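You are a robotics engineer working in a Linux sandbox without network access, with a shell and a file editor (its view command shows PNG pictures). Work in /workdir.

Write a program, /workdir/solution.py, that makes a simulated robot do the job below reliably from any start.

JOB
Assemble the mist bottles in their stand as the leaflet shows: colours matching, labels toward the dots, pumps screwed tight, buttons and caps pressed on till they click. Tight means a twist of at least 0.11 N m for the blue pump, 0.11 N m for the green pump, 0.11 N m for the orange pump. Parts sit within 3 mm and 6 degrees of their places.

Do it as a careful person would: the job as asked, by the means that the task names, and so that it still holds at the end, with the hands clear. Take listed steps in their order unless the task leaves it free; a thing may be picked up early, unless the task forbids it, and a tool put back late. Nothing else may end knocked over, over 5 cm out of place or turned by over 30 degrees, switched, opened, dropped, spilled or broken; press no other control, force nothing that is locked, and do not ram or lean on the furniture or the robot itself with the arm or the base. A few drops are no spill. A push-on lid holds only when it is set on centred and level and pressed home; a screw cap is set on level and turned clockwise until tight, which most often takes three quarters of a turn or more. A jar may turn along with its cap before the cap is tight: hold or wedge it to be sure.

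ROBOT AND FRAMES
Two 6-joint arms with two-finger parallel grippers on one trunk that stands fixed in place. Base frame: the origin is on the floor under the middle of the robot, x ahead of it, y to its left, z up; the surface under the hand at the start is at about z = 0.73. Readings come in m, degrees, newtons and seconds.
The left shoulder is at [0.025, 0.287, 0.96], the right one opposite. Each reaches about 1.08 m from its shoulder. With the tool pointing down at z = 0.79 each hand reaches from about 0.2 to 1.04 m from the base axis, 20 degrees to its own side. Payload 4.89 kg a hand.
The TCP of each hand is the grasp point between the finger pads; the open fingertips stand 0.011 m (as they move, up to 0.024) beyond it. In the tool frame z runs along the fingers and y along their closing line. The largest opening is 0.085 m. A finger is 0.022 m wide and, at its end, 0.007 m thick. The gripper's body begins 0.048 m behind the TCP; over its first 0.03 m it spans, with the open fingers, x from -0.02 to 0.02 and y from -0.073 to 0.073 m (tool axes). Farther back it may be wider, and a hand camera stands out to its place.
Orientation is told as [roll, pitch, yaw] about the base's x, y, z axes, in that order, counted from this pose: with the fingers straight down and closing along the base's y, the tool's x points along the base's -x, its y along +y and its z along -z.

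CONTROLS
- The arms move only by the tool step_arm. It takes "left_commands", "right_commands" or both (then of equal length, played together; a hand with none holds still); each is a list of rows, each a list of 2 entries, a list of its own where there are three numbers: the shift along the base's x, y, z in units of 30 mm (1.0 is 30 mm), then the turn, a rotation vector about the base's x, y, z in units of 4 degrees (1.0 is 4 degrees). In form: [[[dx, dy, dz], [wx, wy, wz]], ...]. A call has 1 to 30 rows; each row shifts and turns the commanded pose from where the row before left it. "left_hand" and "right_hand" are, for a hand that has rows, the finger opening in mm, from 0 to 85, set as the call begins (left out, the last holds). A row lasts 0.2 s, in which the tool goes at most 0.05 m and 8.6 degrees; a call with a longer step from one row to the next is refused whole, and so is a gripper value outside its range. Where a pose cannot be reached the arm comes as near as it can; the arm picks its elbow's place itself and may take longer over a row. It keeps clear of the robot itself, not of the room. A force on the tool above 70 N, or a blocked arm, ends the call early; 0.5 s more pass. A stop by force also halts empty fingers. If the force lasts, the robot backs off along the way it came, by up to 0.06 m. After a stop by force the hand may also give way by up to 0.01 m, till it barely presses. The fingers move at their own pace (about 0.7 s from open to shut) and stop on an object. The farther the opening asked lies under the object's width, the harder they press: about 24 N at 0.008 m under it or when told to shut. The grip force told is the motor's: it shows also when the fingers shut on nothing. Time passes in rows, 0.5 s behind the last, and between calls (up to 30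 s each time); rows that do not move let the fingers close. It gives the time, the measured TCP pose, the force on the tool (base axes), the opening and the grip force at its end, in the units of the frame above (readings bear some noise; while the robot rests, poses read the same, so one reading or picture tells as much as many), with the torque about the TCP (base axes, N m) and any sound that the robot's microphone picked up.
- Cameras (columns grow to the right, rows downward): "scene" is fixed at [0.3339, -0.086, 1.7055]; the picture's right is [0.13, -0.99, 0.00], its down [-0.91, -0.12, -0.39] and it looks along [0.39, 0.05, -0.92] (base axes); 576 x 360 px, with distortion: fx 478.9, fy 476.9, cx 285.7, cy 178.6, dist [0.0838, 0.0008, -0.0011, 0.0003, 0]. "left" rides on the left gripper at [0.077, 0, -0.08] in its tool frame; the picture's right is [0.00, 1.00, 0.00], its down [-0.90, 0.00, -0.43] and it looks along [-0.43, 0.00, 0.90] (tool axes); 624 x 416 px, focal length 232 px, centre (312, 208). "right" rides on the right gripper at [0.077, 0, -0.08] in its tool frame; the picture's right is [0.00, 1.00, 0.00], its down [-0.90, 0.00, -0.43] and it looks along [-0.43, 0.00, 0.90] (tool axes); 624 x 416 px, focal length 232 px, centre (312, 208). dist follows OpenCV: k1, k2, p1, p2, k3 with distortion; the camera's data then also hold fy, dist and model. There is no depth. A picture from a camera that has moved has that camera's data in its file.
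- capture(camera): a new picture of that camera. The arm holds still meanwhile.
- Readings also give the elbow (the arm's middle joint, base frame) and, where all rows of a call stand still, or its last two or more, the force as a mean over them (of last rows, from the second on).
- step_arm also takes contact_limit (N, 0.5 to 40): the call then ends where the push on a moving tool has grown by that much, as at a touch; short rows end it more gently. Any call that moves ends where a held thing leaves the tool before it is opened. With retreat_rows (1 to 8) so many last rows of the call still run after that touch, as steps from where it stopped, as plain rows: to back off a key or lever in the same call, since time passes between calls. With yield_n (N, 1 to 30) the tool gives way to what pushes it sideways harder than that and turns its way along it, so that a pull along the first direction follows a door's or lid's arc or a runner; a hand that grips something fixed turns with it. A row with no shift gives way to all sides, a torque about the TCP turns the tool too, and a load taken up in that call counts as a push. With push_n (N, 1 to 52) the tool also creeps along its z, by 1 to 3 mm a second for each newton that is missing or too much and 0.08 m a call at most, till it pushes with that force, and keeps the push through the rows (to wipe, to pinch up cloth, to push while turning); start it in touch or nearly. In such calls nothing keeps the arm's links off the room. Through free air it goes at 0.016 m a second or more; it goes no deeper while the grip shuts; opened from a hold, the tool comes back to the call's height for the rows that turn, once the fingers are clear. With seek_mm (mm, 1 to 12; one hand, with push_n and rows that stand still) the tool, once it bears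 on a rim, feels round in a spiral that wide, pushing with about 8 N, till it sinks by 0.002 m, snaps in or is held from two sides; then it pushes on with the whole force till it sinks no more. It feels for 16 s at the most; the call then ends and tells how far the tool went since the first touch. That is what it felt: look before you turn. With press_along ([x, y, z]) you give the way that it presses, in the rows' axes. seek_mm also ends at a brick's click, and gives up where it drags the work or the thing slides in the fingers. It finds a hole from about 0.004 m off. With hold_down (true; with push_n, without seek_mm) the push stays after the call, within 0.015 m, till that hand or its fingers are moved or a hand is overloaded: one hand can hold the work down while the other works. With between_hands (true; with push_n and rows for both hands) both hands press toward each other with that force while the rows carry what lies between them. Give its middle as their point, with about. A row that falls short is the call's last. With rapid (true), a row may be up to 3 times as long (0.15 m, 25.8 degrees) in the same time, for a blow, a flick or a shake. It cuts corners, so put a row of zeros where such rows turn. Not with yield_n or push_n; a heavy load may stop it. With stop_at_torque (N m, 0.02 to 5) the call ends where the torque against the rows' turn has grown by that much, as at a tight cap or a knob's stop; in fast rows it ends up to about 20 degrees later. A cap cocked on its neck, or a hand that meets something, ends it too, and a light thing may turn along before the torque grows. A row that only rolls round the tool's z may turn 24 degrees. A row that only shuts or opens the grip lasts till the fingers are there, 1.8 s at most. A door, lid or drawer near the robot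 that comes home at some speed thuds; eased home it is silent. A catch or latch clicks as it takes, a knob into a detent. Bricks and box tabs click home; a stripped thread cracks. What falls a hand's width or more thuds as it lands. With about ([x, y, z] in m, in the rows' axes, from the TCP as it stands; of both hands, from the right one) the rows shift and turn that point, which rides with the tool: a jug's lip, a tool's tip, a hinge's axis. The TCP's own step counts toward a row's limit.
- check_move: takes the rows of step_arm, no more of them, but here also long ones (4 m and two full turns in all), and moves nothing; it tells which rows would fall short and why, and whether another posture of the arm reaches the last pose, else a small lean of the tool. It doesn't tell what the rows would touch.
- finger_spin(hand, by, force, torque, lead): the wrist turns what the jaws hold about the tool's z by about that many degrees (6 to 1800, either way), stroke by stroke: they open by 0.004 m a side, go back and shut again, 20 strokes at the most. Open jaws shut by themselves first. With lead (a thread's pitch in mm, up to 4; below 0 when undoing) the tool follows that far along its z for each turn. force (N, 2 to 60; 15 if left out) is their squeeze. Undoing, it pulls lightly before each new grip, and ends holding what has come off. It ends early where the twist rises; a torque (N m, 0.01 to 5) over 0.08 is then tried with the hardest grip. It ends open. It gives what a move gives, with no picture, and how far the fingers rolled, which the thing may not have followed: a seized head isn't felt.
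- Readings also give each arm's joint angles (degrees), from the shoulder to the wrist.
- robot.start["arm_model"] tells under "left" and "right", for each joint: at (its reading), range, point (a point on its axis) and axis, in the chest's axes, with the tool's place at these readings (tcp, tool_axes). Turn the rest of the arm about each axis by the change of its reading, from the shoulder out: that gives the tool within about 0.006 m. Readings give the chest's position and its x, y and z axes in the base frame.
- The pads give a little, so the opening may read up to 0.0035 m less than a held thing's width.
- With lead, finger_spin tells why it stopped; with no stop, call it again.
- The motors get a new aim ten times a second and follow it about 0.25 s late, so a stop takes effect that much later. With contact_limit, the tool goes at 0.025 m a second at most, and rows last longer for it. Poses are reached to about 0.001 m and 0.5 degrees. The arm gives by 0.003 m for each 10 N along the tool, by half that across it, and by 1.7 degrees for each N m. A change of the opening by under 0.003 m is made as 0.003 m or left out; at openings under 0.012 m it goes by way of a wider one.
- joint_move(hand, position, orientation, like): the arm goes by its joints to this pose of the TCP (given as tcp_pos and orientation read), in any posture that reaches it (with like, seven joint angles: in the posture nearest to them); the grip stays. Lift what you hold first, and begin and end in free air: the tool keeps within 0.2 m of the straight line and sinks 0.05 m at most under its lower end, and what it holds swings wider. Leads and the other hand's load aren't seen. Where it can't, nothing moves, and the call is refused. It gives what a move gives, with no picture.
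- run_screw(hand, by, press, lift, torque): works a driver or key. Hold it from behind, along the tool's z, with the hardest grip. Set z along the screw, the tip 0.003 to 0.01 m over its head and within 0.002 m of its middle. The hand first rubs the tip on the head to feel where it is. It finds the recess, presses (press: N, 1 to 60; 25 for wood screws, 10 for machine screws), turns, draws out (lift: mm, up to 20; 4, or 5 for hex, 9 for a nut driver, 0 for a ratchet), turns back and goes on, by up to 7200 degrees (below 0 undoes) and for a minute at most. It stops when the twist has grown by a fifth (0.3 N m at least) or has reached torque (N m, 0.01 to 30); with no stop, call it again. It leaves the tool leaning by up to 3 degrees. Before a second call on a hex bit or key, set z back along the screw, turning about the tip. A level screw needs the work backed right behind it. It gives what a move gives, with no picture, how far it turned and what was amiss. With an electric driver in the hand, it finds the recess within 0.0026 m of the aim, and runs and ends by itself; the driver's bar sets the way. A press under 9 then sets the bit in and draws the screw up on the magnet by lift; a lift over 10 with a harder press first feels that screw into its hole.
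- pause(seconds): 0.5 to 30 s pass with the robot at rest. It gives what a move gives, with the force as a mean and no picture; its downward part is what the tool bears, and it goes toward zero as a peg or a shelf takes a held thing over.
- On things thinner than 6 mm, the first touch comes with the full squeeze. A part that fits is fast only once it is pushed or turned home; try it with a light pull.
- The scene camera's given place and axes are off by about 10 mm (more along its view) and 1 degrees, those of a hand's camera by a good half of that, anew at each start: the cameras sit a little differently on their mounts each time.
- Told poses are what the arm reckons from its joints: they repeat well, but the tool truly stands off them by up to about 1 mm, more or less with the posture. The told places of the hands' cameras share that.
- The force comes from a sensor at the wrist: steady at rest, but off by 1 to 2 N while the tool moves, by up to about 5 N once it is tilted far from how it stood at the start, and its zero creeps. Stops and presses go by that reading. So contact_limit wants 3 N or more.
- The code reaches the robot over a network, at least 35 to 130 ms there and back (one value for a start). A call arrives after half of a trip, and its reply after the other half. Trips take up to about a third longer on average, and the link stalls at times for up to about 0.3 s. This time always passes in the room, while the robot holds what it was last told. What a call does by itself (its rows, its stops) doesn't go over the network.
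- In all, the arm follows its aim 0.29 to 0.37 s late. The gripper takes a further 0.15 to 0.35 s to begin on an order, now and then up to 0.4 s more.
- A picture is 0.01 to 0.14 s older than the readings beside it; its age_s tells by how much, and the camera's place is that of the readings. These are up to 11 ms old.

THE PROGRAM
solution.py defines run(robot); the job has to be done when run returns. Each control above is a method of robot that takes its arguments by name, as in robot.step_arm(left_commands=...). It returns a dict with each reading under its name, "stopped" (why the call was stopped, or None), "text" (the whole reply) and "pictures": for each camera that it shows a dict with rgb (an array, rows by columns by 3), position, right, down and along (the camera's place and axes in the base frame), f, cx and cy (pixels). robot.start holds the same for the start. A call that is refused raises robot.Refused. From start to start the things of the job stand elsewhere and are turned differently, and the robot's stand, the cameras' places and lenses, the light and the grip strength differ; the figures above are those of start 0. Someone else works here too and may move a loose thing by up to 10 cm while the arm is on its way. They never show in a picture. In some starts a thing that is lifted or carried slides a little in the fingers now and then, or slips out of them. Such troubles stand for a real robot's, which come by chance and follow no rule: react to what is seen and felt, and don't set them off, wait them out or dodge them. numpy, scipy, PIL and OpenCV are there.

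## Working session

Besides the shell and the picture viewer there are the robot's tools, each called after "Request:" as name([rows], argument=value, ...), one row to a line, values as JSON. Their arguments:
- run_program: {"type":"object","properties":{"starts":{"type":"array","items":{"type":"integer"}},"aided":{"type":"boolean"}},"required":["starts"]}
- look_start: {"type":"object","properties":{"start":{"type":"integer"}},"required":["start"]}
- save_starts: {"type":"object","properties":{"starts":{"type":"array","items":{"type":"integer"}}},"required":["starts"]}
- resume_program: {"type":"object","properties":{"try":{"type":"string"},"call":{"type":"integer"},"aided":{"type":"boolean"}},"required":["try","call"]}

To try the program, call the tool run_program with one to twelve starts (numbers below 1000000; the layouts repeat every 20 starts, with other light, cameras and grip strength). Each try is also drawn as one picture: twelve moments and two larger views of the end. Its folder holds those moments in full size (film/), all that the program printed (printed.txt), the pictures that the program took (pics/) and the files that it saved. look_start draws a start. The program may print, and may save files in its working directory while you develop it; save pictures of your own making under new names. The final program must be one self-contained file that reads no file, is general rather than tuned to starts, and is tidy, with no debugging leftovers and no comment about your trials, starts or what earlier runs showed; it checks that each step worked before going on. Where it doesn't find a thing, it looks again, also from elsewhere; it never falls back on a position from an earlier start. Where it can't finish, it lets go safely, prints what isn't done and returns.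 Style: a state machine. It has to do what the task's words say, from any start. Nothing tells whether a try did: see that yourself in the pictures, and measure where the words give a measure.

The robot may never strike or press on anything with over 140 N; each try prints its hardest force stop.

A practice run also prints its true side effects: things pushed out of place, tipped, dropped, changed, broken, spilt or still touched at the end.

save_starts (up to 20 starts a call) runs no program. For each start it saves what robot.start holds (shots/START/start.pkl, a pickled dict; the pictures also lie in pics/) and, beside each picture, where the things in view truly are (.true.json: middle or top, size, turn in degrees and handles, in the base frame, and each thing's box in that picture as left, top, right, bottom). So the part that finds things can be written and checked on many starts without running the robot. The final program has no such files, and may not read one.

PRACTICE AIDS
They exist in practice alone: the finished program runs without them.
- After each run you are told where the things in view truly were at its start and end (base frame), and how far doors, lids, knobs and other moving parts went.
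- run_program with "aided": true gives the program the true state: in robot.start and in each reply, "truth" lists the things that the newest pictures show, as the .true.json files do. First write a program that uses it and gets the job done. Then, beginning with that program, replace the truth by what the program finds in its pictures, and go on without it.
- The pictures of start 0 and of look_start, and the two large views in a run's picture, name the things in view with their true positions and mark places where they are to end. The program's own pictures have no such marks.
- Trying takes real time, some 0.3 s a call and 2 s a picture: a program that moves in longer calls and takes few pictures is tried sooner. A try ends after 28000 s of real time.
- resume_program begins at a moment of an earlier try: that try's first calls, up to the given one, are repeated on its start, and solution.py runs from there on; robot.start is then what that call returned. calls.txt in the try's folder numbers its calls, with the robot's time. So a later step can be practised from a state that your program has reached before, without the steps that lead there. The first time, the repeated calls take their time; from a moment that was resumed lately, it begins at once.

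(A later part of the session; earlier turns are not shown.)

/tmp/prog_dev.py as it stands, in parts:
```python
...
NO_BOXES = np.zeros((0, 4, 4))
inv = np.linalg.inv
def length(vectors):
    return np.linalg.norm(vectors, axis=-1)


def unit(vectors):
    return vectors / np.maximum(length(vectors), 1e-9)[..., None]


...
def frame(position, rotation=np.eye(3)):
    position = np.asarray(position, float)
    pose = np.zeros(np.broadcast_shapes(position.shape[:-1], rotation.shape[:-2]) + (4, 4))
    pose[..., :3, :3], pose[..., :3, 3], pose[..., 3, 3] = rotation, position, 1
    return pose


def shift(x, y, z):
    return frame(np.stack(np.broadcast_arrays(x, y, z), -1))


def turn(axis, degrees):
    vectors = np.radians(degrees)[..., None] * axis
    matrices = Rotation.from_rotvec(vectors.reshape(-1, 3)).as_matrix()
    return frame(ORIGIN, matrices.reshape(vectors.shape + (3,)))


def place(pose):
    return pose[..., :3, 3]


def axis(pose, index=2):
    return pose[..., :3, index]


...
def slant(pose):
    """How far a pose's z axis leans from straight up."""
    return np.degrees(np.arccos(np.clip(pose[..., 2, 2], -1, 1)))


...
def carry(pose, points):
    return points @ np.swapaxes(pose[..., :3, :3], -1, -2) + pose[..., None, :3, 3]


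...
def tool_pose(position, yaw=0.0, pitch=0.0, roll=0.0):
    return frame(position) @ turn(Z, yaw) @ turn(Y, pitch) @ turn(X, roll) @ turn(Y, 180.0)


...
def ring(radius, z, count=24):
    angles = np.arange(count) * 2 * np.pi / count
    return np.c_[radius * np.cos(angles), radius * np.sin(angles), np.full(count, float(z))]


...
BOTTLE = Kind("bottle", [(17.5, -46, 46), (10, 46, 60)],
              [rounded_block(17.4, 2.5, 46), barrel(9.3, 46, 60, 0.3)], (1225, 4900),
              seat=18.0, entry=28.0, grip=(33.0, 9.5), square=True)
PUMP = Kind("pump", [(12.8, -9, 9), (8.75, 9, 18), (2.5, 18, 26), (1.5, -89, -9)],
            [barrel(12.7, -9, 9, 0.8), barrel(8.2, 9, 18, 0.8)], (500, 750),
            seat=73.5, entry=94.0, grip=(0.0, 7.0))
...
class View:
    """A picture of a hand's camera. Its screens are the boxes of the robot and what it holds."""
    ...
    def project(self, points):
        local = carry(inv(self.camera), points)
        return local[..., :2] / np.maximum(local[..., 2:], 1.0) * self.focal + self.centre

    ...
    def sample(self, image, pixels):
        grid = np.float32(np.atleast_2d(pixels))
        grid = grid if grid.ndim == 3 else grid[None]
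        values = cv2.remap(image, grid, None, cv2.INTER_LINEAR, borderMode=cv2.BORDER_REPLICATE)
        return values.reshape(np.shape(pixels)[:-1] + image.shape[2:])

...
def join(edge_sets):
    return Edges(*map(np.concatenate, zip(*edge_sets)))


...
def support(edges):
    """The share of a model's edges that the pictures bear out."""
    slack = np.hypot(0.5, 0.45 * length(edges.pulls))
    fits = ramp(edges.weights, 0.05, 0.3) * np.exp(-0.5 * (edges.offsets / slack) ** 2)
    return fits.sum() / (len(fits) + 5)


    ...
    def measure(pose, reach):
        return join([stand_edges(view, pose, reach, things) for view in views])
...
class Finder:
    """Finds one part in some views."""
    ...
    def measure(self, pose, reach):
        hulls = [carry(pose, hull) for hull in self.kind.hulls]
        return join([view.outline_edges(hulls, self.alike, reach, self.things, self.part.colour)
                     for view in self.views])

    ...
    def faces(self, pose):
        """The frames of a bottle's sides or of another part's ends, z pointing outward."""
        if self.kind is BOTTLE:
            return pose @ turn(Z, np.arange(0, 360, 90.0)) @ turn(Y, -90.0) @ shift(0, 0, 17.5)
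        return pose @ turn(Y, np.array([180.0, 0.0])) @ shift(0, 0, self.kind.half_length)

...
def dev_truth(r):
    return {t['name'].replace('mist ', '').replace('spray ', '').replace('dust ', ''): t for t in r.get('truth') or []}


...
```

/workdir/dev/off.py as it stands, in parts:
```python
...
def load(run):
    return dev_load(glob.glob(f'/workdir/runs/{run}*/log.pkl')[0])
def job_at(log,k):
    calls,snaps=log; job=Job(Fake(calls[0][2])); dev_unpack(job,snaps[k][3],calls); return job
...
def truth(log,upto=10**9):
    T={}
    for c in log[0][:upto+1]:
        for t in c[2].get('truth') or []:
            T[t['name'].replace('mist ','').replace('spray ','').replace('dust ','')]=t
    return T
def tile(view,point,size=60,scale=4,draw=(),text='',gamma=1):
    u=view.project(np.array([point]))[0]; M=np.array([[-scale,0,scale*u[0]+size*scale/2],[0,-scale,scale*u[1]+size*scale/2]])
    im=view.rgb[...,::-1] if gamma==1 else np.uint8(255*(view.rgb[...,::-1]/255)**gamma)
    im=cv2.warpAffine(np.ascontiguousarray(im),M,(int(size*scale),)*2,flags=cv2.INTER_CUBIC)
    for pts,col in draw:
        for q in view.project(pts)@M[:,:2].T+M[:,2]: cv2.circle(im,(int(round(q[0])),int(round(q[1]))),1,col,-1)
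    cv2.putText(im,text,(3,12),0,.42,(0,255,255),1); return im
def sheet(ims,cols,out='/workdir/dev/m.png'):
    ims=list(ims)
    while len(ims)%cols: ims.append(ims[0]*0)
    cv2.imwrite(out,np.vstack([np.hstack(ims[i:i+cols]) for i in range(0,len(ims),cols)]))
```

View /workdir/dev/m.png

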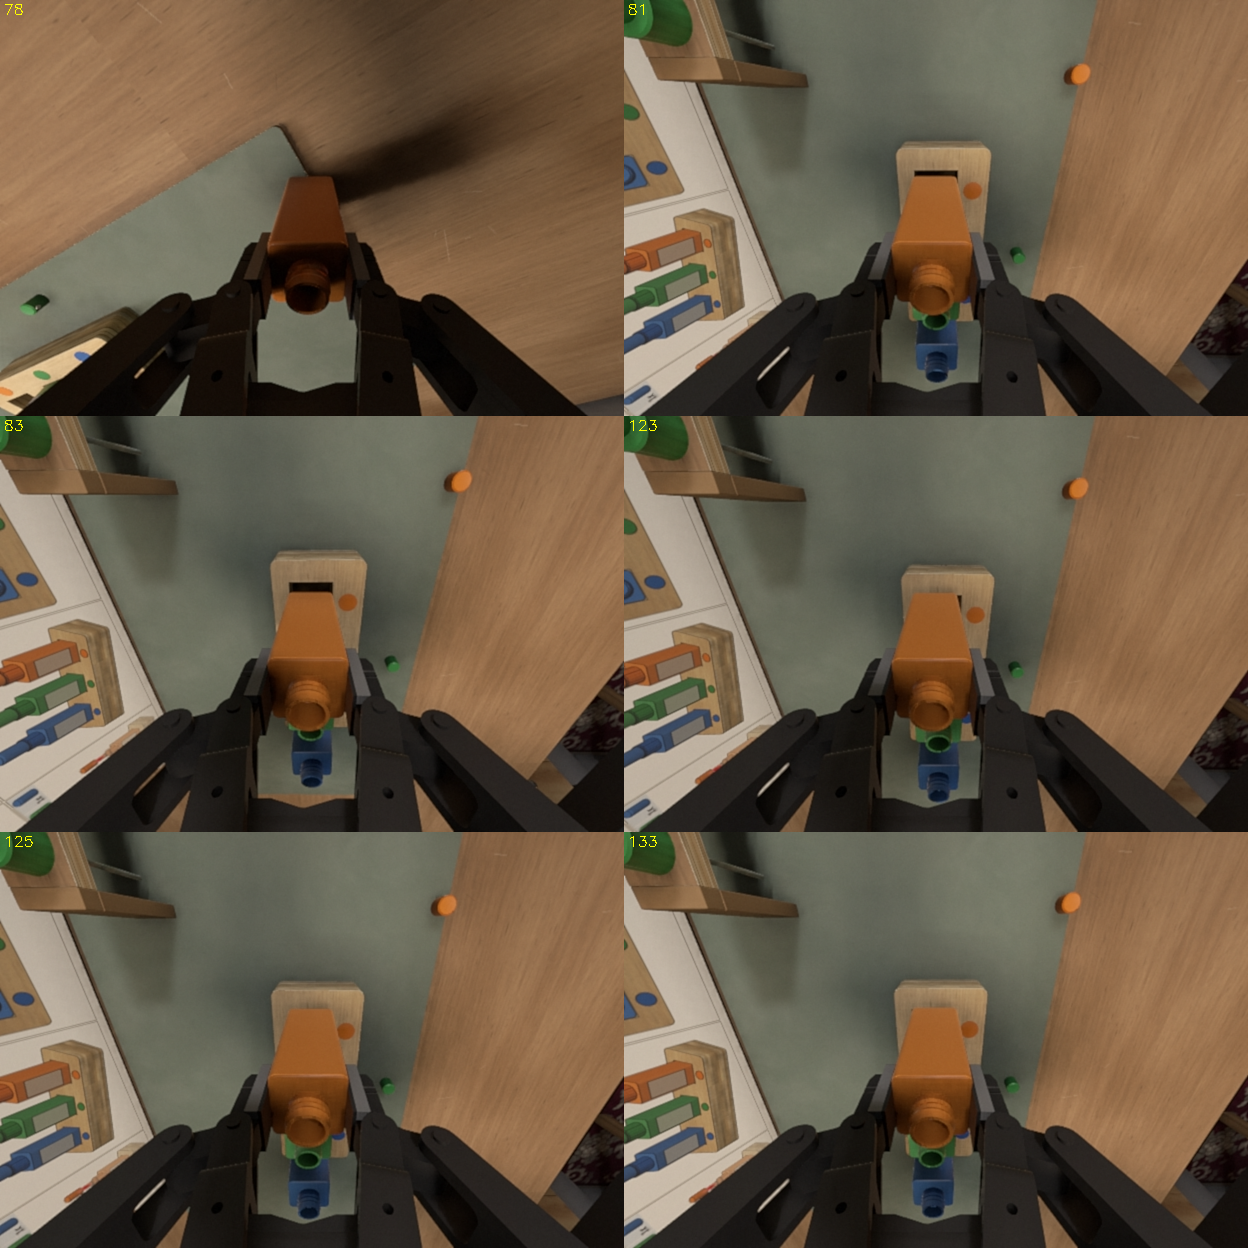

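```bash
cd /workdir/dev; cat > t26.py <<'E'
# true in-hand movement of held parts
from off import *
import sys
for run in sys.argv[1:]:
    log=load(run); calls,snaps=log
    out=[]
    for i,s in enumerate(snaps[:-1]):
        if s[1] not in('FIT','SET_DOWN'): continue
        ai=s[3]['job']['arm'][1]; name=['left','right'][ai]; pi=s[3]['job']['part'][1]; pn=s[3]['parts'][pi]['name']
        rel=[]
        for n in range(s[2]-2,snaps[i+1][2]+1):
            d=calls[n][2]
            if name+'_tcp_pos' not in d: continue
            T=dev_truth(d).get(pn)
            if not T or d[name+'_grasp_force']<5: continue
            r,p,y=d[name+'_orientation']; tool=tool_pose(1000*np.array(d[name+'_tcp_pos']),y,p,r)
            rel.append((n,carry(inv(tool),1000*np.array([T['centre']]))[0],T['tilt']))
        if len(rel)>1:
            d=np.array([r[1]-rel[0][1] for r in rel])
            if np.abs(d[:-1]).max(initial=0)>1.3: print(run,s[1],pn,' '.join('[%d](%.0f,%.0f,%.0f|%d)'%(r[0],*x,r[2]) for r,x in zip(rel,d)))
E
python t26.py 014_start2 014_start4 014_start9 014_start7 012 013; for s in 2 4 9; do echo == $s; grep -h -B0 "load" ../runs/014_start$s/notes.txt | awk '{a=$(NF-1); b=$(NF-2); if (a>0.6||b>3) print}'; done
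```

```text
014_start2 FIT green bottle [41](0,0,0|0) [43](-0,-0,-1|0) [44](-0,-0,4|0) [46](-0,0,4|1) [48](-0,-0,4|1) [49](-1,1,4|1) [50](-1,1,4|1) [51](0,1,4|1) [52](-1,1,4|1)
014_start4 SET_DOWN orange bottle [61](0,0,0|90) [63](1,-1,0|90) [65](1,0,1|1) [67](1,0,0|1) [68](1,-0,0|0) [69](1,-0,0|0)
014_start4 FIT orange bottle [81](0,0,0|0) [83](-0,-0,0|0) [84](-1,-1,-0|0) [86](-1,-2,-0|0) [87](-1,-1,-0|0)
014_start4 FIT blue bottle [99](0,0,0|0) [101](0,1,-0|0) [102](2,0,-0|0) [104](1,1,-0|0) [105](2,-0,-0|0)
014_start4 FIT green bottle [118](0,0,0|0) [120](-0,-0,-0|0) [121](-1,-0,0|0) [123](-1,1,0|0) [124](-1,0,-0|0)
014_start9 FIT green bottle [43](0,0,0|0) [45](-0,1,-0|0) [46](1,1,0|0) [48](1,1,-0|0) [49](2,1,-0|0)
014_start9 FIT orange bottle [99](0,0,0|0) [101](0,-0,0|0) [102](0,-2,-1|0) [103](0,-2,-0|0) [105](0,-2,-0|0) [106](-0,-2,-0|0)
014_start9 FIT blue cap [356](0,0,0|0) [358](0,0,-0|0) [359](-0,1,-2|0) [361](-0,1,-2|0) [362](1,0,-2|0) [363](0,-0,-6|0)
014_start9 SET_DOWN green cap [412](0,0,0|89) [414](-0,-0,0|89) [416](-0,-0,3|83) [418](-0,-0,3|87) [420](0,0,3|87) [421](-1,-1,3|87) [422](-0,-1,3|87)
014_start7 FIT blue bottle [41](0,0,0|0) [43](-0,0,0|0) [44](0,1,-0|1) [46](-0,1,-1|1) [47](0,2,-0|1)
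014_start7 FIT orange bottle [77](0,0,0|0) [79](0,0,0|0) [80](-2,-0,-0|0) [82](-1,-0,0|4) [84](-1,-1,1|6) [85](-1,-0,-0|6) [86](-1,-0,1|6) [87](-3,-1,0|9) [88](-2,-1,0|9)
014_start7 SET_DOWN orange bottle [95](0,0,0|13) [96](-0,0,-1|14) [97](-0,1,-0|14) [99](1,1,-1|13) [101](1,1,-1|3) [103](1,2,-0|1) [105](1,1,-1|1) [106](1,1,-0|1) [107](1,1,-1|1)
014_start7 FIT orange bottle [119](0,0,0|0) [121](-0,0,1|0) [122](-1,-1,0|0) [124](-1,-1,1|0) [126](-1,-1,0|0) [127](-1,-1,0|0) [128](-1,-1,0|0) [129](-1,-1,-0|1) [130](-1,-1,-0|1)
014_start7 SET_DOWN orange bottle [137](0,0,0|2) [138](0,0,-1|2) [139](0,-0,-1|2) [141](1,1,-1|2) [143](1,0,-1|2) [144](1,1,0|2) [145](1,1,-0|2)
014_start7 FIT orange bottle [157](0,0,0|0) [159](-0,-0,-0|0) [160](-1,-1,-1|0) [162](-1,-1,-0|0) [163](-0,-1,-0|0) [164](-0,-1,-0|0) [165](-1,-2,-1|2) [166](-1,-1,-1|1)
014_start7 SET_DOWN orange bottle [172](0,0,0|2) [173](-0,0,-1|2) [174](0,-0,-1|2) [176](1,1,-1|1) [178](1,1,-1|1) [179](1,1,-0|1) [180](1,1,-0|1)
014_start7 SET_DOWN orange bottle [208](0,0,0|2) [209](-0,-1,0|1) [210](0,-0,0|1) [212](2,1,1|1) [214](1,1,1|2) [215](2,1,1|2) [216](1,1,1|2)
014_start7 SET_DOWN orange bottle [244](0,0,0|2) [245](1,0,-1|2) [246](0,1,-0|2) [248](2,1,-1|2) [250](2,1,-1|2) [251](2,1,-0|2) [252](2,1,-0|2)
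014_start7 FIT orange bottle [264](0,0,0|0) [266](-1,0,0|0) [267](-2,-1,-0|0) [269](-2,-1,-0|0) [270](-2,-1,0|0) [271](-2,-2,0|0) [272](-1,-2,-0|1) [273](-1,-2,-0|1)
014_start7 SET_DOWN orange bottle [272](0,0,0|1) [273](0,0,0|1) [274](-0,1,1|1) [276](1,1,0|1) [278](1,2,1|1) [279](1,2,0|1) [280](1,2,0|1)
012 FIT green pump [106](0,0,0|1) [108](-0,0,1|0) [109](-0,0,-0|3) [111](-0,0,1|3) [112](-1,0,1|3) [113](-2,-0,1|1) [114](-2,-0,0|1)
013 FIT blue cap [174](0,0,0|0) [176](1,0,0|0) [177](1,1,1|1) [179](1,1,1|1) [180](-0,1,0|0) [181](0,1,-3|0)
== 2
    [45] load [1.67 0.   3.89] 0.52 3.4 0.49
== 4
== 9awk: cmd. line:1: (FILENAME=- FNR=3) fatal: attempt to access field -1
awk: cmd. line:1: (FILENAME=- FNR=3) fatal: attempt to access field -1
awk: cmd. line:1: (FILENAME=- FNR=2) fatal: attempt to access field -1
```

```bash
cd /workdir/runs; for s in 2 4 9; do echo == $s; grep -h "TRUE\|sought\|SETBACK\|screwed" 014_start$s/notes.txt | cut -c1-150; done
```

```text
== 2
    [48] TRUE aim error [ 1. -1.] z err 0.06 tilt 1 yaw -90.0 -90.0 stand err [-0.61  0.93 -0.06]
    [51] sought time: 119.6
    [69] TRUE aim error [-1.  0.] z err 1.22 tilt 0 yaw -90.0 -90.0 stand err [-1.1   1.08 -0.22]
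    [88] TRUE aim error [0. 0.] z err 0.35 tilt 0 yaw -90.0 -90.0 stand err [-0.83  0.59 -0.35]
    [108] TRUE aim error [-1.  2.] z err 0.08 tilt 0 yaw -28.0 -90.0 stand err [-1.34  0.84 -0.08]
    [117] screwed 707.0 True
    [135] TRUE aim error [-1. -1.] z err -0.03 tilt 0 yaw -24.0 -90.0 stand err [-1.4   0.25  0.03]
    [143] screwed 717.0 True
    [161] TRUE aim error [1. 0.] z err 0.2 tilt 1 yaw -72.0 -90.0 stand err [-0.24  0.35 -0.2 ]
    [169] screwed 732.0 True
    [189] TRUE aim error [ 0. -1.] z err 0.05 tilt 0 yaw 167.0 -90.0 stand err [-1.35  1.21 -0.05]
    [227] TRUE aim error [0. 1.] z err 0.5 tilt 0 yaw -1.0 -90.0 stand err [-1.17  1.26 -0.5 ]
    [265] TRUE aim error [ 1. -1.] z err 0.14 tilt 0 yaw 146.0 -90.0 stand err [-1.31  1.11 -0.14]
    [306] TRUE aim error [ 0. -1.] z err 0.29 tilt 0 yaw -100.0 -90.0 stand err [-1.01  1.24 -0.29]
    [387] TRUE aim error [-1.  0.] z err 0.07 tilt 1 yaw -180.0 -90.0 stand err [-1.09  1.38 -0.07]
    [444] TRUE aim error [0. 1.] z err -0.14 tilt 0 yaw -25.0 -90.0 stand err [-1.07  1.31  0.14]
== 4
    [86] TRUE aim error [0. 0.] z err 1.3 tilt 0 yaw -90.0 -90.0 stand err [ 1.25  0.25 -0.3 ]
    [104] TRUE aim error [-1.  0.] z err 1.4 tilt 0 yaw -90.0 -90.0 stand err [ 1.06  0.66 -0.4 ]
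    [123] TRUE aim error [0. 0.] z err 0.61 tilt 0 yaw -90.0 -90.0 stand err [ 1.13  0.23 -0.61]
    [143] TRUE aim error [0. 0.] z err 0.33 tilt 0 yaw -132.0 -90.0 stand err [ 1.08  0.36 -0.33]
    [151] screwed 730.0 True
    [169] TRUE aim error [-2.  0.] z err 1.06 tilt 0 yaw -131.0 -90.0 stand err [ 1.16  0.29 -0.06]
    [177] screwed 730.0 True
    [195] TRUE aim error [1. 0.] z err 1.3 tilt 0 yaw -87.0 -90.0 stand err [ 1.07  0.07 -0.3 ]
    [203] screwed 715.0 True
    [223] TRUE aim error [-1.  0.] z err 1.26 tilt 0 yaw -75.0 -90.0 stand err [ 1.05  0.03 -0.26]
    [243] TRUE aim error [0. 0.] z err -0.64 tilt 0 yaw -136.0 -90.0 stand err [ 1.24 -0.12 -0.36]
    [262] TRUE aim error [0. 0.] z err 0.55 tilt 0 yaw -170.0 -90.0 stand err [ 1.06  0.06 -0.55]
    [321] TRUE aim error [0. 1.] z err 0.62 tilt 0 yaw -165.0 -90.0 stand err [ 1.08 -0.23 -0.62]
    [360] TRUE aim error [2. 0.] z err 0.27 tilt 0 yaw -60.0 -90.0 stand err [ 1.09  0.22 -0.27]
    [450] SETBACK the right arm finds no free way
    [502] TRUE aim error [0. 0.] z err 1.34 tilt 0 yaw -135.0 -90.0 stand err [ 1.33  0.08 -0.34]
== 9
    [48] TRUE aim error [-1.  0.] z err 0.91 tilt 0 yaw -90.0 -90.0 stand err [ 0.63 -0.47  0.09]
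    [66] TRUE aim error [-1.  0.] z err 0.7 tilt 0 yaw -90.0 -90.0 stand err [ 0.39 -0.47  0.3 ]
    [105] TRUE aim error [0. 1.] z err 0.84 tilt 0 yaw -90.0 -90.0 stand err [ 0.45 -0.59  0.16]
    [125] TRUE aim error [0. 0.] z err 0.45 tilt 0 yaw -128.0 -90.0 stand err [ 0.02 -0.67  0.55]
    [133] screwed 746.0 True
    [151] TRUE aim error [-1. -1.] z err 0.07 tilt 0 yaw -123.0 -90.0 stand err [-0.18 -1.22  0.93]
    [159] screwed 731.0 True
    [177] TRUE aim error [-1.  0.] z err 0.32 tilt 0 yaw -79.0 -90.0 stand err [-0.06 -0.77  0.68]
    [185] screwed 721.0 True
    [207] TRUE aim error [ 1. -1.] z err -0.01 tilt 1 yaw 135.0 -90.0 stand err [-0.04 -1.13  0.01]
    [226] TRUE aim error [-1.  0.] z err -0.43 tilt 0 yaw 55.0 -90.0 stand err [-0.23 -1.02  0.43]
    [282] TRUE aim error [0. 0.] z err 0.62 tilt 0 yaw -120.0 -90.0 stand err [-0.02 -1.07  0.38]
    [361] TRUE aim error [1. 0.] z err 0.61 tilt 0 yaw -136.0 -90.0 stand err [-0.32 -1.14  0.39]
    [398] TRUE aim error [1. 0.] z err -0.51 tilt 0 yaw -62.0 -90.0 stand err [-0.28 -1.17  0.51]
    [457] TRUE aim error [0. 0.] z err 0.58 tilt 0 yaw -33.0 -90.0 stand err [-0.03 -0.95  0.42]
```

```bash
cd /workdir/runs; sed -n '/\[33\] look/,/\[54\]/p' 014_start2/notes.txt | cut -c1-150 | grep -v "^left_" | head -24; echo ==4; sed -n '/^\[36[0-9]\].*CHOOSE/,$p' 014_start4/notes.txt | cut -c1-150; cd ../dev; cat > t27.py <<'E'
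from off import *
import sys
log=load(sys.argv[1]);name=sys.argv[2].replace('_',' ');last=None
for n in range(int(sys.argv[3]),min(int(sys.argv[4]),len(log[0]))):
    t=dev_truth(log[0][n][2]).get(name)
    if t:
        k=(t['centre'],t['tilt'],t['yaw'])
        if last is None or np.abs(np.subtract(k[0],last[0])).max()>.0015 or abs(k[1]-last[1])>2: print(n,log[0][n][0],k); last=k
E
python t27.py 014_start4 green_cap 0 510
```

```text
    [33] look [670.32 143.27 786.35] 0.0 0.82 0.0
[33] t=84 real=90 cpu=19 LOOK green bottle left
    [35] look [670.53 142.14 786.86] 0.0 0.61 1.99
[35] t=90 real=96 cpu=21 PLAN green bottle left
[35] t=90 real=96 cpu=21 PICK green bottle left
    [38] before [-0.44 -0.24  0.  ] 5.1 0.59
    [42] taken [-1.31  0.    1.02] 0.49 0.74 35.2
[43] t=103 real=106 cpu=21 FIT green bottle left
    [45] load [1.67 0.   3.89] 0.52 3.4 0.49
    [47] load [-0.08  0.    0.54] 0.54 0.2 0.54
    [48] TRUE aim error [ 1. -1.] z err 0.06 tilt 1 yaw -90.0 -90.0 stand err [-0.61  0.93 -0.06]
    [50] lowered 27.42 [-0.8  0.5  1.5] False
    [51] call step_arm None stopped in row 5 (left hand): it sank and bears again, or is held from two sides; the commanded pose is now the measured o
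    [51] sought time: 119.6

    [52] lowered 0.0 [0.1 0.7 5.2] False
[54] t=124 real=130 cpu=21 CHOOSE green bottle left
==4
[366] t=911 real=994 cpu=72 CHOOSE orange cap right
[366] t=911 real=994 cpu=72 LOOK green cap right
    [368] look [ 713.99 -308.2   744.52] 180.0 0.41 1.0
[368] t=915 real=997 cpu=72 LOOK green cap right
    [370] look [ 713.29 -308.79  744.28] 180.0 0.36 2.0
[370] t=922 real=1003 cpu=74 LOOK green cap right
    [372] look [ 713.53 -308.57  744.02] 180.0 0.32 3.0
[372] t=927 real=1008 cpu=76 LOOK green cap right
    [375] look [ 712.85 -308.98  744.29] 180.0 0.33 4.0
[375] t=937 real=1016 cpu=79 CHOOSE green cap right
[375] t=937 real=1016 cpu=79 SURVEY green cap right
[381] t=950 real=1029 cpu=85 CHOOSE green cap right
[381] t=950 real=1029 cpu=85 LOOK green cap right
    [383] look [ 712.39 -307.83  744.59] 0.0 0.44 0.01
[383] t=955 real=1032 cpu=86 LOOK green cap right
    [386] look [ 712.58 -308.71  744.38] 180.0 0.38 0.89
[386] t=965 real=1038 cpu=88 LOOK green cap right
    [388] look [ 712.7  -308.45  744.17] 180.0 0.33 2.09
[388] t=971 real=1044 cpu=90 LOOK green cap right
    [390] look [ 712.63 -309.45  744.81] 180.0 0.35 4.0
[390] t=978 real=1052 cpu=93 CHOOSE green cap right
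[390] t=978 real=1052 cpu=93 SURVEY green cap right
[394] t=987 real=1060 cpu=97 CHOOSE green cap right
[394] t=987 real=1060 cpu=97 LOOK green cap right
    [396] look [ 713.8  -308.76  744.41] 180.0 0.42 1.0
[396] t=992 real=1063 cpu=98 LOOK green cap right
    [398] look [ 712.83 -309.13  744.27] 180.0 0.36 2.0
[398] t=998 real=1067 cpu=99 LOOK green cap right
    [400] look [ 712.57 -309.24  744.27] 180.0 0.32 3.0
[400] t=1002 real=1072 cpu=102 LOOK green cap right
    [402] look [ 713.13 -308.95  744.03] 180.0 0.36 4.0
[402] t=1012 real=1080 cpu=105 PLAN green cap right
[402] t=1012 real=1082 cpu=107 PICK green cap right
    [404] before [ 1.92 -1.66  0.  ] 0.0 0.21
[404] t=1021 real=1087 cpu=107 LOOK green cap right
    [406] look [ 714.15 -308.88  744.42] 180.0 0.41 1.0
[406] t=1026 real=1090 cpu=108 LOOK green cap right
    [408] look [ 713.3  -308.99  743.99] 180.0 0.36 2.0
[408] t=1032 real=1095 cpu=109 LOOK green cap right
    [410] look [ 712.53 -309.25  744.37] 180.0 0.32 3.0
[410] t=1036 real=1099 cpu=111 LOOK green cap right
    [412] look [ 712.55 -309.19  744.5 ] 180.0 0.36 4.0
[412] t=1045 real=1106 cpu=113 PLAN green cap right
[412] t=1045 real=1108 cpu=115 PICK green cap right
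    [414] before [0.45 0.22 0.  ] 0.0 0.52
    [418] taken [-1.39  0.    2.56] 4.53 0.64 21.1
[419] t=1059 real=1118 cpu=115 SET_DOWN green cap right
    [420] load [-0.72 -0.    0.65] 0.56 0.13 0.7
    [422] load [ 1.15  0.   -2.52] 4.06 0.75 0.6
    [425] set down 3.41
[427] t=1072 real=1133 cpu=116 LOOK green cap right
    [429] look [ 607.51 -230.44  752.66] 90.0 0.89 0.01
[429] t=1078 real=1137 cpu=116 LOOK green cap right
    [431] look [ 608.13 -231.5   752.39] 90.0 0.89 0.94
[431] t=1082 real=1141 cpu=117 PLAN green cap right
[431] t=1082 real=1141 cpu=118 PICK green cap right
    [433] before [-0.39  0.19  0.  ] 0.49 0.78
    [437] taken [ 0.86  0.   -0.96] 2.8 0.53 21.5
[438] t=1095 real=1149 cpu=118 SET_DOWN green cap right
    [439] load [-0.91 -0.    3.31] 8.38 1.42 0.58
    [441] load [-0.68  0.   -1.25] 2.83 1.33 0.78
    [444] set down 4.19
[446] t=1110 real=1164 cpu=119 LOOK green cap right
    [448] look [ 606.68 -228.99  755.96] 180.0 0.78 1.0
[448] t=1112 real=1167 cpu=120 LOOK green cap right
    [450] look [ 605.14 -229.24  756.51] 180.0 0.74 2.0
[450] t=1118 real=1171 cpu=120 PLAN green cap right
[450] t=1118 real=1174 cpu=123 PICK green cap right
    [450] SETBACK the right arm finds no free way
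[450] t=1118 real=1174 cpu=123 RECOVER green cap right
[450] t=1118 real=1174 cpu=123 CHOOSE green cap right
[450] t=1118 real=1174 cpu=123 LOOK green cap right
    [452] look [ 603.86 -231.89  754.57] 180.0 0.74 1.0
[452] t=1124 real=1179 cpu=124 LOOK green cap right
    [454] look [ 605.08 -229.43  756.65] 180.0 0.75 2.0
[454] t=1129 real=1183 cpu=125 PLAN green cap right
[454] t=1129 real=1187 cpu=128 PICK green cap right
    [456] before [ 0.97 -0.14  0.  ] 0.0 0.81
    [460] taken [-0.16  0.    0.21] 0.27 0.82 21.5
[461] t=1143 real=1196 cpu=129 SET_DOWN green cap right
    [462] load [-0.04  0.    0.1 ] 0.37 0.03 0.68
    [464] load [ 0.59  0.   -0.9 ] 0.8 0.08 0.71
    [467] set down 2.74
[469] t=1155 real=1208 cpu=129 LOOK green cap right
    [471] look [ 568.41 -188.94  752.59] 90.0 0.7 1.0
[471] t=1159 real=1212 cpu=130 LOOK green cap right
    [473] look [ 567.53 -188.81  752.46] 90.0 0.79 1.4
[473] t=1165 real=1216 cpu=131 PLAN green cap right
[473] t=1165 real=1217 cpu=132 PICK green cap right
    [475] before [ 0.24 -0.02  0.  ] 0.68 0.84
    [479] taken [-0.18 -0.   -0.35] 1.06 0.79 21.5
[480] t=1178 real=1225 cpu=132 SET_DOWN green cap right
    [481] load [-0.18 -0.   -0.03] 0.04 0.16 0.64
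    [483] load [-0.1  0.  -0.1] 0.46 0.14 0.72
    [486] set down 2.97
[488] t=1190 real=1239 cpu=132 LOOK green cap right
    [490] look [ 567.39 -190.05  755.55] 0.0 0.87 1.0
[490] t=1194 real=1243 cpu=133 LOOK green cap right
    [492] look [ 567.31 -190.12  755.76] 0.0 0.91 2.0
[492] t=1198 real=1247 cpu=134 PLAN green cap right
[492] t=1198 real=1247 cpu=134 PICK green cap right
    [494] before [-0.37  0.12  0.  ] 0.0 0.77
    [498] taken [-0.81  0.    0.41] 0.2 0.82 21.8
[499] t=1210 real=1256 cpu=135 FIT green cap right
    [501] load [-0.31  0.    0.55] 0.49 0.1 0.68
    [502] TRUE aim error [0. 0.] z err 1.34 tilt 0 yaw -135.0 -90.0 stand err [ 1.33  0.08 -0.34]
    [504] lowered 0.0 [0.  0.3 5.5] False
    [505] call step_arm snap None
[507] t=1226 real=1272 cpu=135 CHOOSE green cap right
[507] t=1226 real=1272 cpu=135 INSPECT green cap right
    [509] inspect blue cap [ 0.02 -0.18  0.18] 0.77 1
    [509] inspect green cap [0.12 0.06 0.16] 0.71 1
    [509] inspect orange cap [ 1.46  0.17 -0.27] 0.84 1
[509] t=1229 real=1275 cpu=136 CHOOSE green cap right
[509] t=1229 real=1275 cpu=136 FINISH green cap right
0 start ([0.711, -0.31, 0.744], 180, -101.0)
419 step_arm ([0.689, -0.31, 0.783], 180, -102.0)
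421 step_arm ([0.605, -0.23, 0.777], 90, -151.0)
424 step_arm ([0.606, -0.231, 0.753], 90, -150.0)
438 step_arm ([0.625, -0.266, 0.776], 89, -152.0)
440 step_arm ([0.601, -0.229, 0.781], 172, -100.0)
442 step_arm ([0.602, -0.23, 0.78], 175, -100.0)
443 step_arm ([0.602, -0.23, 0.757], 175, -100.0)
445 step_arm ([0.604, -0.23, 0.756], 180, -100.0)
461 step_arm ([0.568, -0.229, 0.784], 180, -101.0)
463 step_arm ([0.565, -0.19, 0.777], 91, -90.0)
466 step_arm ([0.565, -0.19, 0.753], 90, -90.0)
480 step_arm ([0.543, -0.189, 0.792], 89, -90.0)
482 step_arm ([0.566, -0.19, 0.78], 1, -135.0)
485 step_arm ([0.566, -0.19, 0.757], 1, -135.0)
499 step_arm ([0.566, -0.19, 0.802], 0, -135.0)
500 step_arm ([0.624, 0.05, 0.911], 0, -135.0)
503 step_arm ([0.625, 0.05, 0.876], 0, -135.0)
```

```bash
cd /workdir/dev; cat > t28.py <<'E'
# tiles of given calls around a part's estimated pose, with outline edges
from off import *
import sys
log=load(sys.argv[1]); calls,snaps=log
ims=[]
for n in map(int,sys.argv[2:]):
    k=[i for i,s in enumerate(snaps) if s[2]>=n][0]; job=job_at(log,k)
    prev=job_at(log,k-1); part=job.part
    arm=[a for a in job.arms if a.name in calls[n][2]['pictures']][0]
    p=dict(calls[n][2]['pictures'][arm.name]); p['rgb']=cv2.imdecode(p['rgb'],1)
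    for m in range(n,0,-1):
        if arm.name+'_opening' in calls[m][2]: arm.reply=calls[m][2]; break
    v=View(arm,p,NO_BOXES); pose=part.pose if part.pose is not None else prev.part.pose
    f=Finder(job.world,part,[v]); e=f.measure(pose,2)
    slack=np.hypot(.5,.45*length(e.pulls)); good=(e.weights>.1)&(np.abs(e.offsets)<1.5*slack)
    size=v.focal*part.kind.half_length*4.5/length(v.eye-place(pose))
    size=round(size/10)*10
    ims.append(cv2.resize(tile(v,place(pose),size,300/size,[(e.points[good],(0,255,0)),(e.points[~good],(0,0,255))],'%d %.2f'%(n,support(e)),gamma=.6),(300,300)))
sheet(ims,4)
E
python t28.py 014_start4 368 370 372 375 404 414 429 431
```

```text
(no output)
```

View /workdir/dev/m.png

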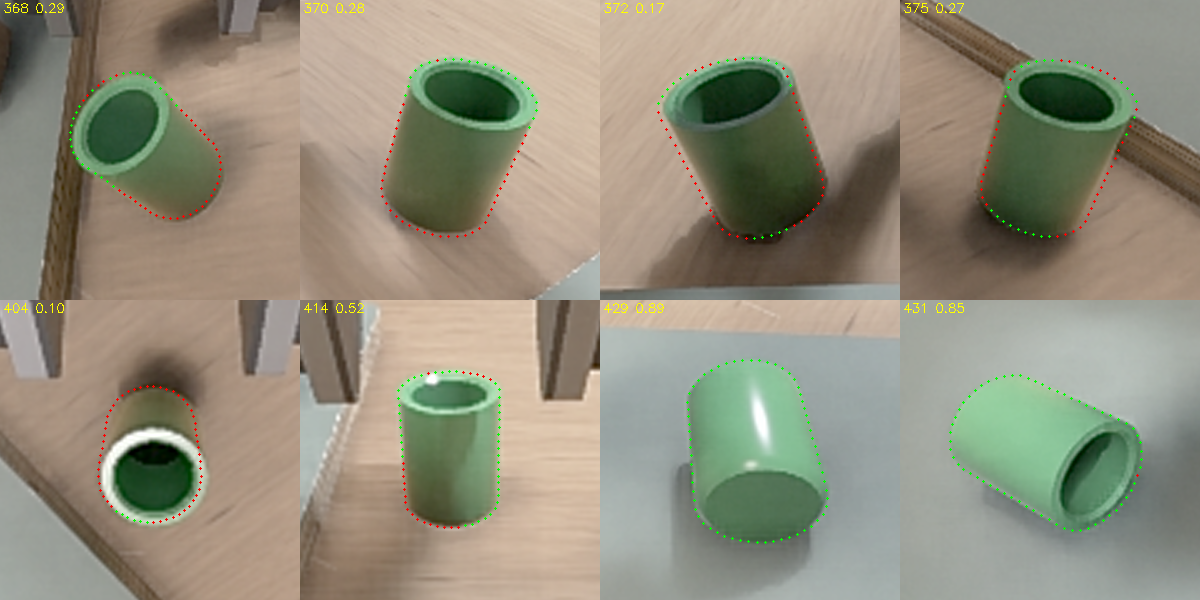

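```bash
cd /workdir/dev; cat t23.py; cat t22.py; cat t20.py | head -60; python t27.py 014_start9 orange_bottle 0 110; python - <<'E'
from off import *
log=load('014_start4'); print(dev_truth(log[0][430][2])['green cap'])
E
```

```text
from off import *
for run in sys.argv[1:]:
    log=load(run);T=truth(log,30)
    for k,s in enumerate(log[1]):
        if s[1]!=('PLAN' if run>='012' else 'LOOK'): continue
        job=job_at(log,k);p=job.part;t=T[p.name]
        if not job.close_views or p.kind is PUMP or length((place(p.pose)-1000*np.array(t['centre']))[:2])>4: continue
        f=Finder(job.world,p,job.close_views)
        if p.kind is BOTTLE and t['tilt']>5: continue
        pose,sure,_=f.orient(p.pose)
        true=turn(Z,float(t['yaw']))@turn(X,-float(t['tilt']))@turn(Z,90.)
        ok=axis(pose,0 if p.kind is BOTTLE else 2)@axis(true,0 if p.kind is BOTTLE else 2)
        print(run[4:],p.name,t['tilt'],'ok %.1f sure %.2f'%(ok,sure),np.array([[f.mark(v,fc) for v in f.views] for fc in f.faces(pose)]).round(1).tolist())
from off import *
import time
for run in sys.argv[1:]:
    log=load(run);T=truth(log);k=[i for i,s in enumerate(log[1]) if s[1]=='CHOOSE'][0];job=job_at(log,k);w=job.world
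    for arm in job.arms:
        arm.mount=np.eye(4);st,b=calibrate(arm,[v for v in job.views if v.arm is arm][:7],w.stand)
        if arm is job.arms[0]: w.stand=st
        else: arm.offset=arm.offset+place(w.stand)-place(st)
    w.board[2,3]=w.stand[2,3]-36;w.board=fit_board(job.views,w.board,w.fixtures())[0]
    print(run,len(job.views),(place(w.board)-1000*np.array(T['bottle board']['centre']))[:2],heading(w.board))
    for p in w.parts: p.pose=None
    t0=time.time();job.review();print('%.1fs'%(time.time()-t0),[(p.name,None if p.pose is None else (round(float(length((place(p.pose)-1000*np.array(T[p.name]['centre']))[:2])),1),round(slant(p.pose)),T[p.name]['tilt'])) for p in w.parts])
from off import *
import json,time
def layout(s):
    T={}
    for cam in ['scene','left','right']:
        for t in json.load(open(f'/workdir/shots/{s}/pics/000_{cam}.true.json'))['things']: T[t['name'].replace('mist ','').replace('spray ','').replace('dust ','')]=t
    job=Job(Fake(pickle.load(open(f'/workdir/shots/{s}/start.pkl','rb'))));w=job.world
    w.board=frame(np.r_[1000*np.array(T['bottle board']['centre'][:2]),742]);w.stand=w.board@shift(-46,0,36);w.slots=dict(zip(COLOURS,SLOTS))
    for p in w.parts:
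        t=T[p.name];p.pose=frame(1000*np.array(t['centre']))@turn(Z,float(t['yaw']))@turn(X,-float(t['tilt']))@turn(Z,90.)@shift(0,0,{BOTTLE:-7,PUMP:31.5}.get(p.kind,0))
        if t['tilt']%90==0 and p.kind is not PUMP:
            p.pose[2,3]=w.height(place(p.pose))[0]+(p.kind.radius if t['tilt']==90 else p.kind.half_length)
        p.last_place=place(p.pose)
    for a in job.arms: a.aim=tool_pose(np.multiply(PARKING,(1,a.side,1)))
    return job
def desc(tool):
    return 'tilt %.0f spinhd %.0f'%(180-slant(tool),heading(tool))
if __name__=='__main__':
  for s in map(int,sys.argv[1:]):
    job=layout(s);w=job.world;out=[]
    for kind in KINDS:
        due=[p for p in w.parts if p.kind is kind]
        for rounds in range(9):
            if not due: break
            p=due.pop(0);arm=job.arm_near(place(p.pose));job.arm=arm;pl=job.planner();t0=time.time();o=''
            for a in job.arms: a.aim=tool_pose(np.multiply(PARKING,(1,a.side,1)))
            for n in range(4):
                p.attempts+=1;pl.brush=np.clip(3.0*(p.attempts-1-n),0,9);plan=pl.plan(p)
                if plan is None: o+=' NOPLAN';due.append(p);break
                tool=p.pose@inv(plan.hold);pre=tool@shift(0,0,-APPROACH);arm.aim=tool_pose(np.multiply(PARKING,(1,arm.side,1)))
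                ok=pl.route(pre,plan.width+PLAY) is not None
                gap=pl.room(tool[None],[ORIGIN,-axis(tool)*20],plan.width+PLAY,[p],w.beneath(p))[0]
                o+=' [t%.0f d%.1f x%.1f g%.0f%s%s'%(180-slant(tool),fingertip(plan.width)-plan.hold[2,3],plan.hold[0,3],gap,'' if plan.width==2*p.kind.radius else ' ends','' if ok else ' NOROUTE')
                arm.aim=tool@shift(0,0,-plan.draw);arm.load,arm.hold=p,plan.hold;p.pose=None;p.held=True
                if plan.direct:
                    t=pl.seat_tool(p,plan.hold,plan.width)[0];ok=pl.route(shift(0,0,p.kind.entry+HOVER)@t,plan.width) is not None
                    o+=' seat hd%.0f%s]'%(heading(t),'' if ok else ' NOROUTE');p.mounted=p.done=True;p.pose=w.seat(p);arm.load=None;break
                t=pl.resting_place(p,plan.hold,plan.width)@inv(plan.hold);ok=pl.route(shift(0,0,HOVER*2)@t,plan.width) is not None
                q=t@plan.hold;sl=slant(q);o+=' rest t%.0f sl%.0f @%s%s]'%(180-slant(t),sl,(place(q)-place(w.board))[:2].round(),'' if ok else ' NOROUTE');arm.load=None
                goal=round(sl/90)*90;ax=unit(np.cross(Z,axis(q))+1e-6*X);p.pose=frame(place(q))@turn(ax,goal-sl)@frame(ORIGIN,q[:3,:3]);p.pose[2,3]=742+(p.kind.radius if goal==90 else p.kind.half_length);p.last_place=place(p.pose)
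            if n>(p.kind is CAP) or time.time()-t0>4 or 'NO' in o or '-v' in sys.argv[0]: print(s,p.name,arm.name[0],'%.1fs'%(time.time()-t0),o,flush=True)
0 start ([0.428, 0.18, 0.747], 90, 101.0)
32 step_arm ([0.424, 0.241, 0.747], 90, 136.0)
33 capture ([0.424, 0.244, 0.747], 90, 137.0)
34 step_arm ([0.424, 0.247, 0.747], 90, 138.0)
81 step_arm ([0.408, 0.23, 0.786], 90, 137.0)
83 step_arm ([0.546, 0.249, 0.821], 0, 90.0)
86 step_arm ([0.546, 0.249, 0.795], 0, 90.0)
101 step_arm ([0.546, 0.25, 0.839], 0, 90.0)
102 step_arm ([0.625, -0.011, 0.916], 0, -90.0)
103 step_arm ([0.625, -0.011, 0.844], 0, -90.0)
106 step_arm ([0.625, -0.012, 0.803], 0, -90.0)
{'name': 'green dust cap', 'centre': [0.606, -0.231, 0.753], 'size': [0.022, 0.022, 0.029], 'yaw': -150.0, 'tilt': 89, 'foot_top_z': [0.739, 0.766]}
```

```bash
cd /workdir/dev; cat >> off.py <<'E'
def true_pose(t,kind):
    return frame(1000*np.array(t['centre']))@turn(Z,float(t['yaw']))@turn(X,-float(t['tilt']))@turn(Z,90.)@shift(0,0,{BOTTLE:-7,PUMP:31.5}.get(kind,0))
def view_at(log,job,n):
    calls=log[0]; arm=[a for a in job.arms if a.name in calls[n][2]['pictures']][0]
    p=dict(calls[n][2]['pictures'][arm.name]); p['rgb']=cv2.imdecode(p['rgb'],1)
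    for m in range(n,-1,-1):
        if arm.name+'_opening' in calls[m][2]: arm.reply=calls[m][2]; break
    return View(arm,p,NO_BOXES)
def runs(pat): return [r.split('/')[-1] for p in pat for r in sorted(glob.glob(f'/workdir/runs/{p}*'))]
E
sed -i "s|glob.glob(f'/workdir/runs/{run}\*/log.pkl')\[0\]|sorted(glob.glob(f'/workdir/runs/{run}*/log.pkl'))[0]|" off.py
cat > t29.py <<'E'
# dataset of end faces: (view, face, is_hole)
from off import *
rows=[];ims=[]
for run in runs(sys.argv[1:]):
    log=load(run)
    for k,s in enumerate(log[1]):
        if s[1]!='PLAN': continue
        job=job_at(log,k);p=job.part
        if not p.kind.bore: continue
        t=truth(log,s[2])[p.name];tp=true_pose(t,p.kind)
        if length(place(tp)-place(p.pose))>4 or abs(axis(tp)@axis(p.pose))<.9: continue
        f=Finder(job.world,p,job.close_views);kind=p.kind
        for v in job.close_views:
            for face in f.faces(p.pose):
                cos=axis(face)@unit(v.eye-place(face))
                if cos<.25: continue
                hole=axis(face)@axis(tp)<0
                def b(pts): return np.log((v.sample(v.tone,v.project(carry(face,pts)))**2+2).sum(-1))
                inner=b(np.concatenate([ring(kind.bore*sh,0,12) for sh in (.25,.5,.7)]))
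                rim=b(ring(.45*kind.bore+.55*kind.radius,0))
                old=np.median(rim)-np.median(inner); new=np.percentile(rim,35)-np.percentile(inner,20)
                rows.append((kind.name,hole,round(slant(p.pose)),round(cos,2),round(old,2),round(new,2),run,v.call))
                if (hole and new<.35) or (not hole and (new>.08 or old>.2)):
                    size=round(v.focal*kind.half_length*4/length(v.eye-place(face))/2)*2
                    ims.append(cv2.resize(tile(v,place(face),size,160/size,[],'%s %.2f %.2f'%('H' if hole else 'C',old,new),gamma=.7),(160,160)))
for kn in ('cap','button'):
    for h in (1,0):
        r=[x for x in rows if x[0]==kn and x[1]==h]
        print(kn,'hole' if h else 'closed',len(r),'old',np.sort([x[4] for x in r])[::1 if h else -1][:10],'new',np.sort([x[5] for x in r])[::1 if h else -1][:10])
if ims: sheet(ims[:48],8)
E
python t29.py 013 014
```

```text
Traceback (most recent call last):
  File "/workdir/dev/t29.py", line 8, in <module>
    job=job_at(log,k);p=job.part
  File "/workdir/dev/off.py", line 13, in job_at
    calls,snaps=log; job=Job(Fake(calls[0][2])); dev_unpack(job,snaps[k][3],calls); return job
                                                 ~~~~~~~~~~^^^^^^^^^^^^^^^^^^^^^^^
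  File "/tmp/prog_dev.py", line 1844, in dev_unpack
    for k, v in d.items(): setattr(o, k, up(v))
                                         ~~^^^
  File "/tmp/prog_dev.py", line 1831, in up
    if isinstance(x, list): return [up(y) for y in x]
                                    ~~^^^
  File "/tmp/prog_dev.py", line 1839, in up
    arm = job.arms[x[2]]; p = dict(log[x[1]][2]['pictures'][arm.name]); p['rgb'] = cv2.imdecode(p['rgb'], 1)
                                   ~~~~~~~~~~~~~~~~~~~~~~~~^^^^^^^^^^
KeyError: 'right'
```

View /workdir/dev/m.png

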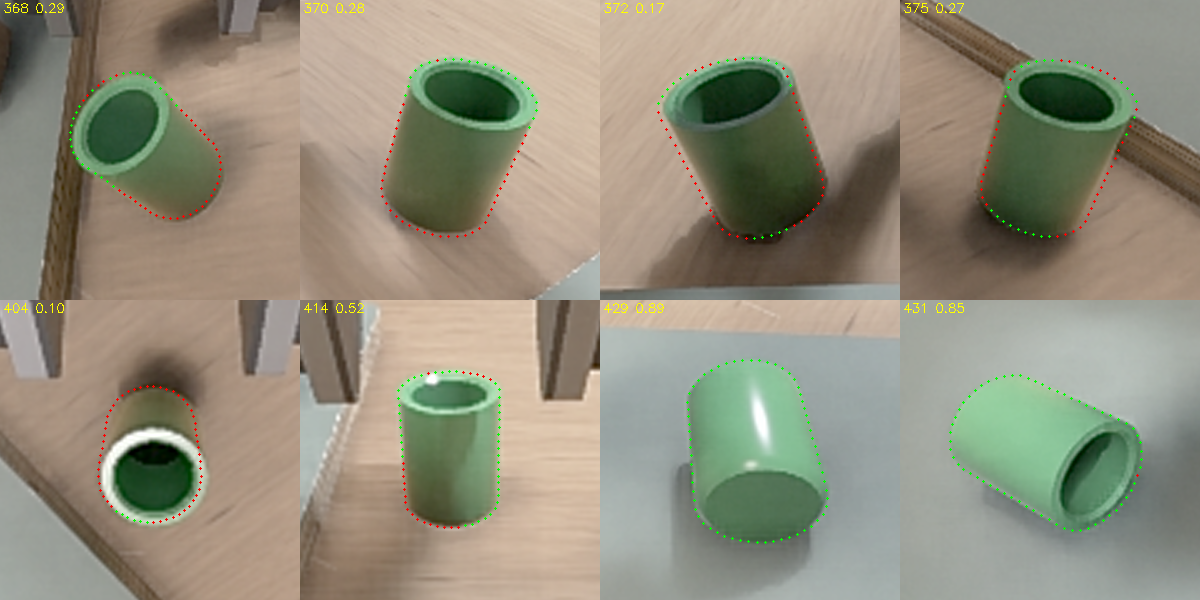

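```bash
cd /workdir/dev; python t29.py 014
```

```text
cap hole 64 old [0.1  0.18 0.19 0.2  0.27 0.27 0.29 0.32 0.33 0.34] new [-0.01  0.02  0.15  0.19  0.25  0.25  0.25  0.27  0.29  0.31]
cap closed 82 old [1.89 1.73 1.73 1.67 1.66 1.64 1.63 1.6  1.6  1.57] new [1.71 1.7  1.62 1.61 1.61 1.6  1.6  1.55 1.55 1.51]
button hole 4 old [0.01 0.52 1.14 1.9 ] new [-0.01  0.93  1.78  2.88]
button closed 28 old [1.79 0.04 0.03 0.03 0.02 0.01 0.01 0.01 0.01 0.01] new [1.81 0.03 0.03 0.02 0.01 0.01 0.01 0.01 0.   0.  ]
```

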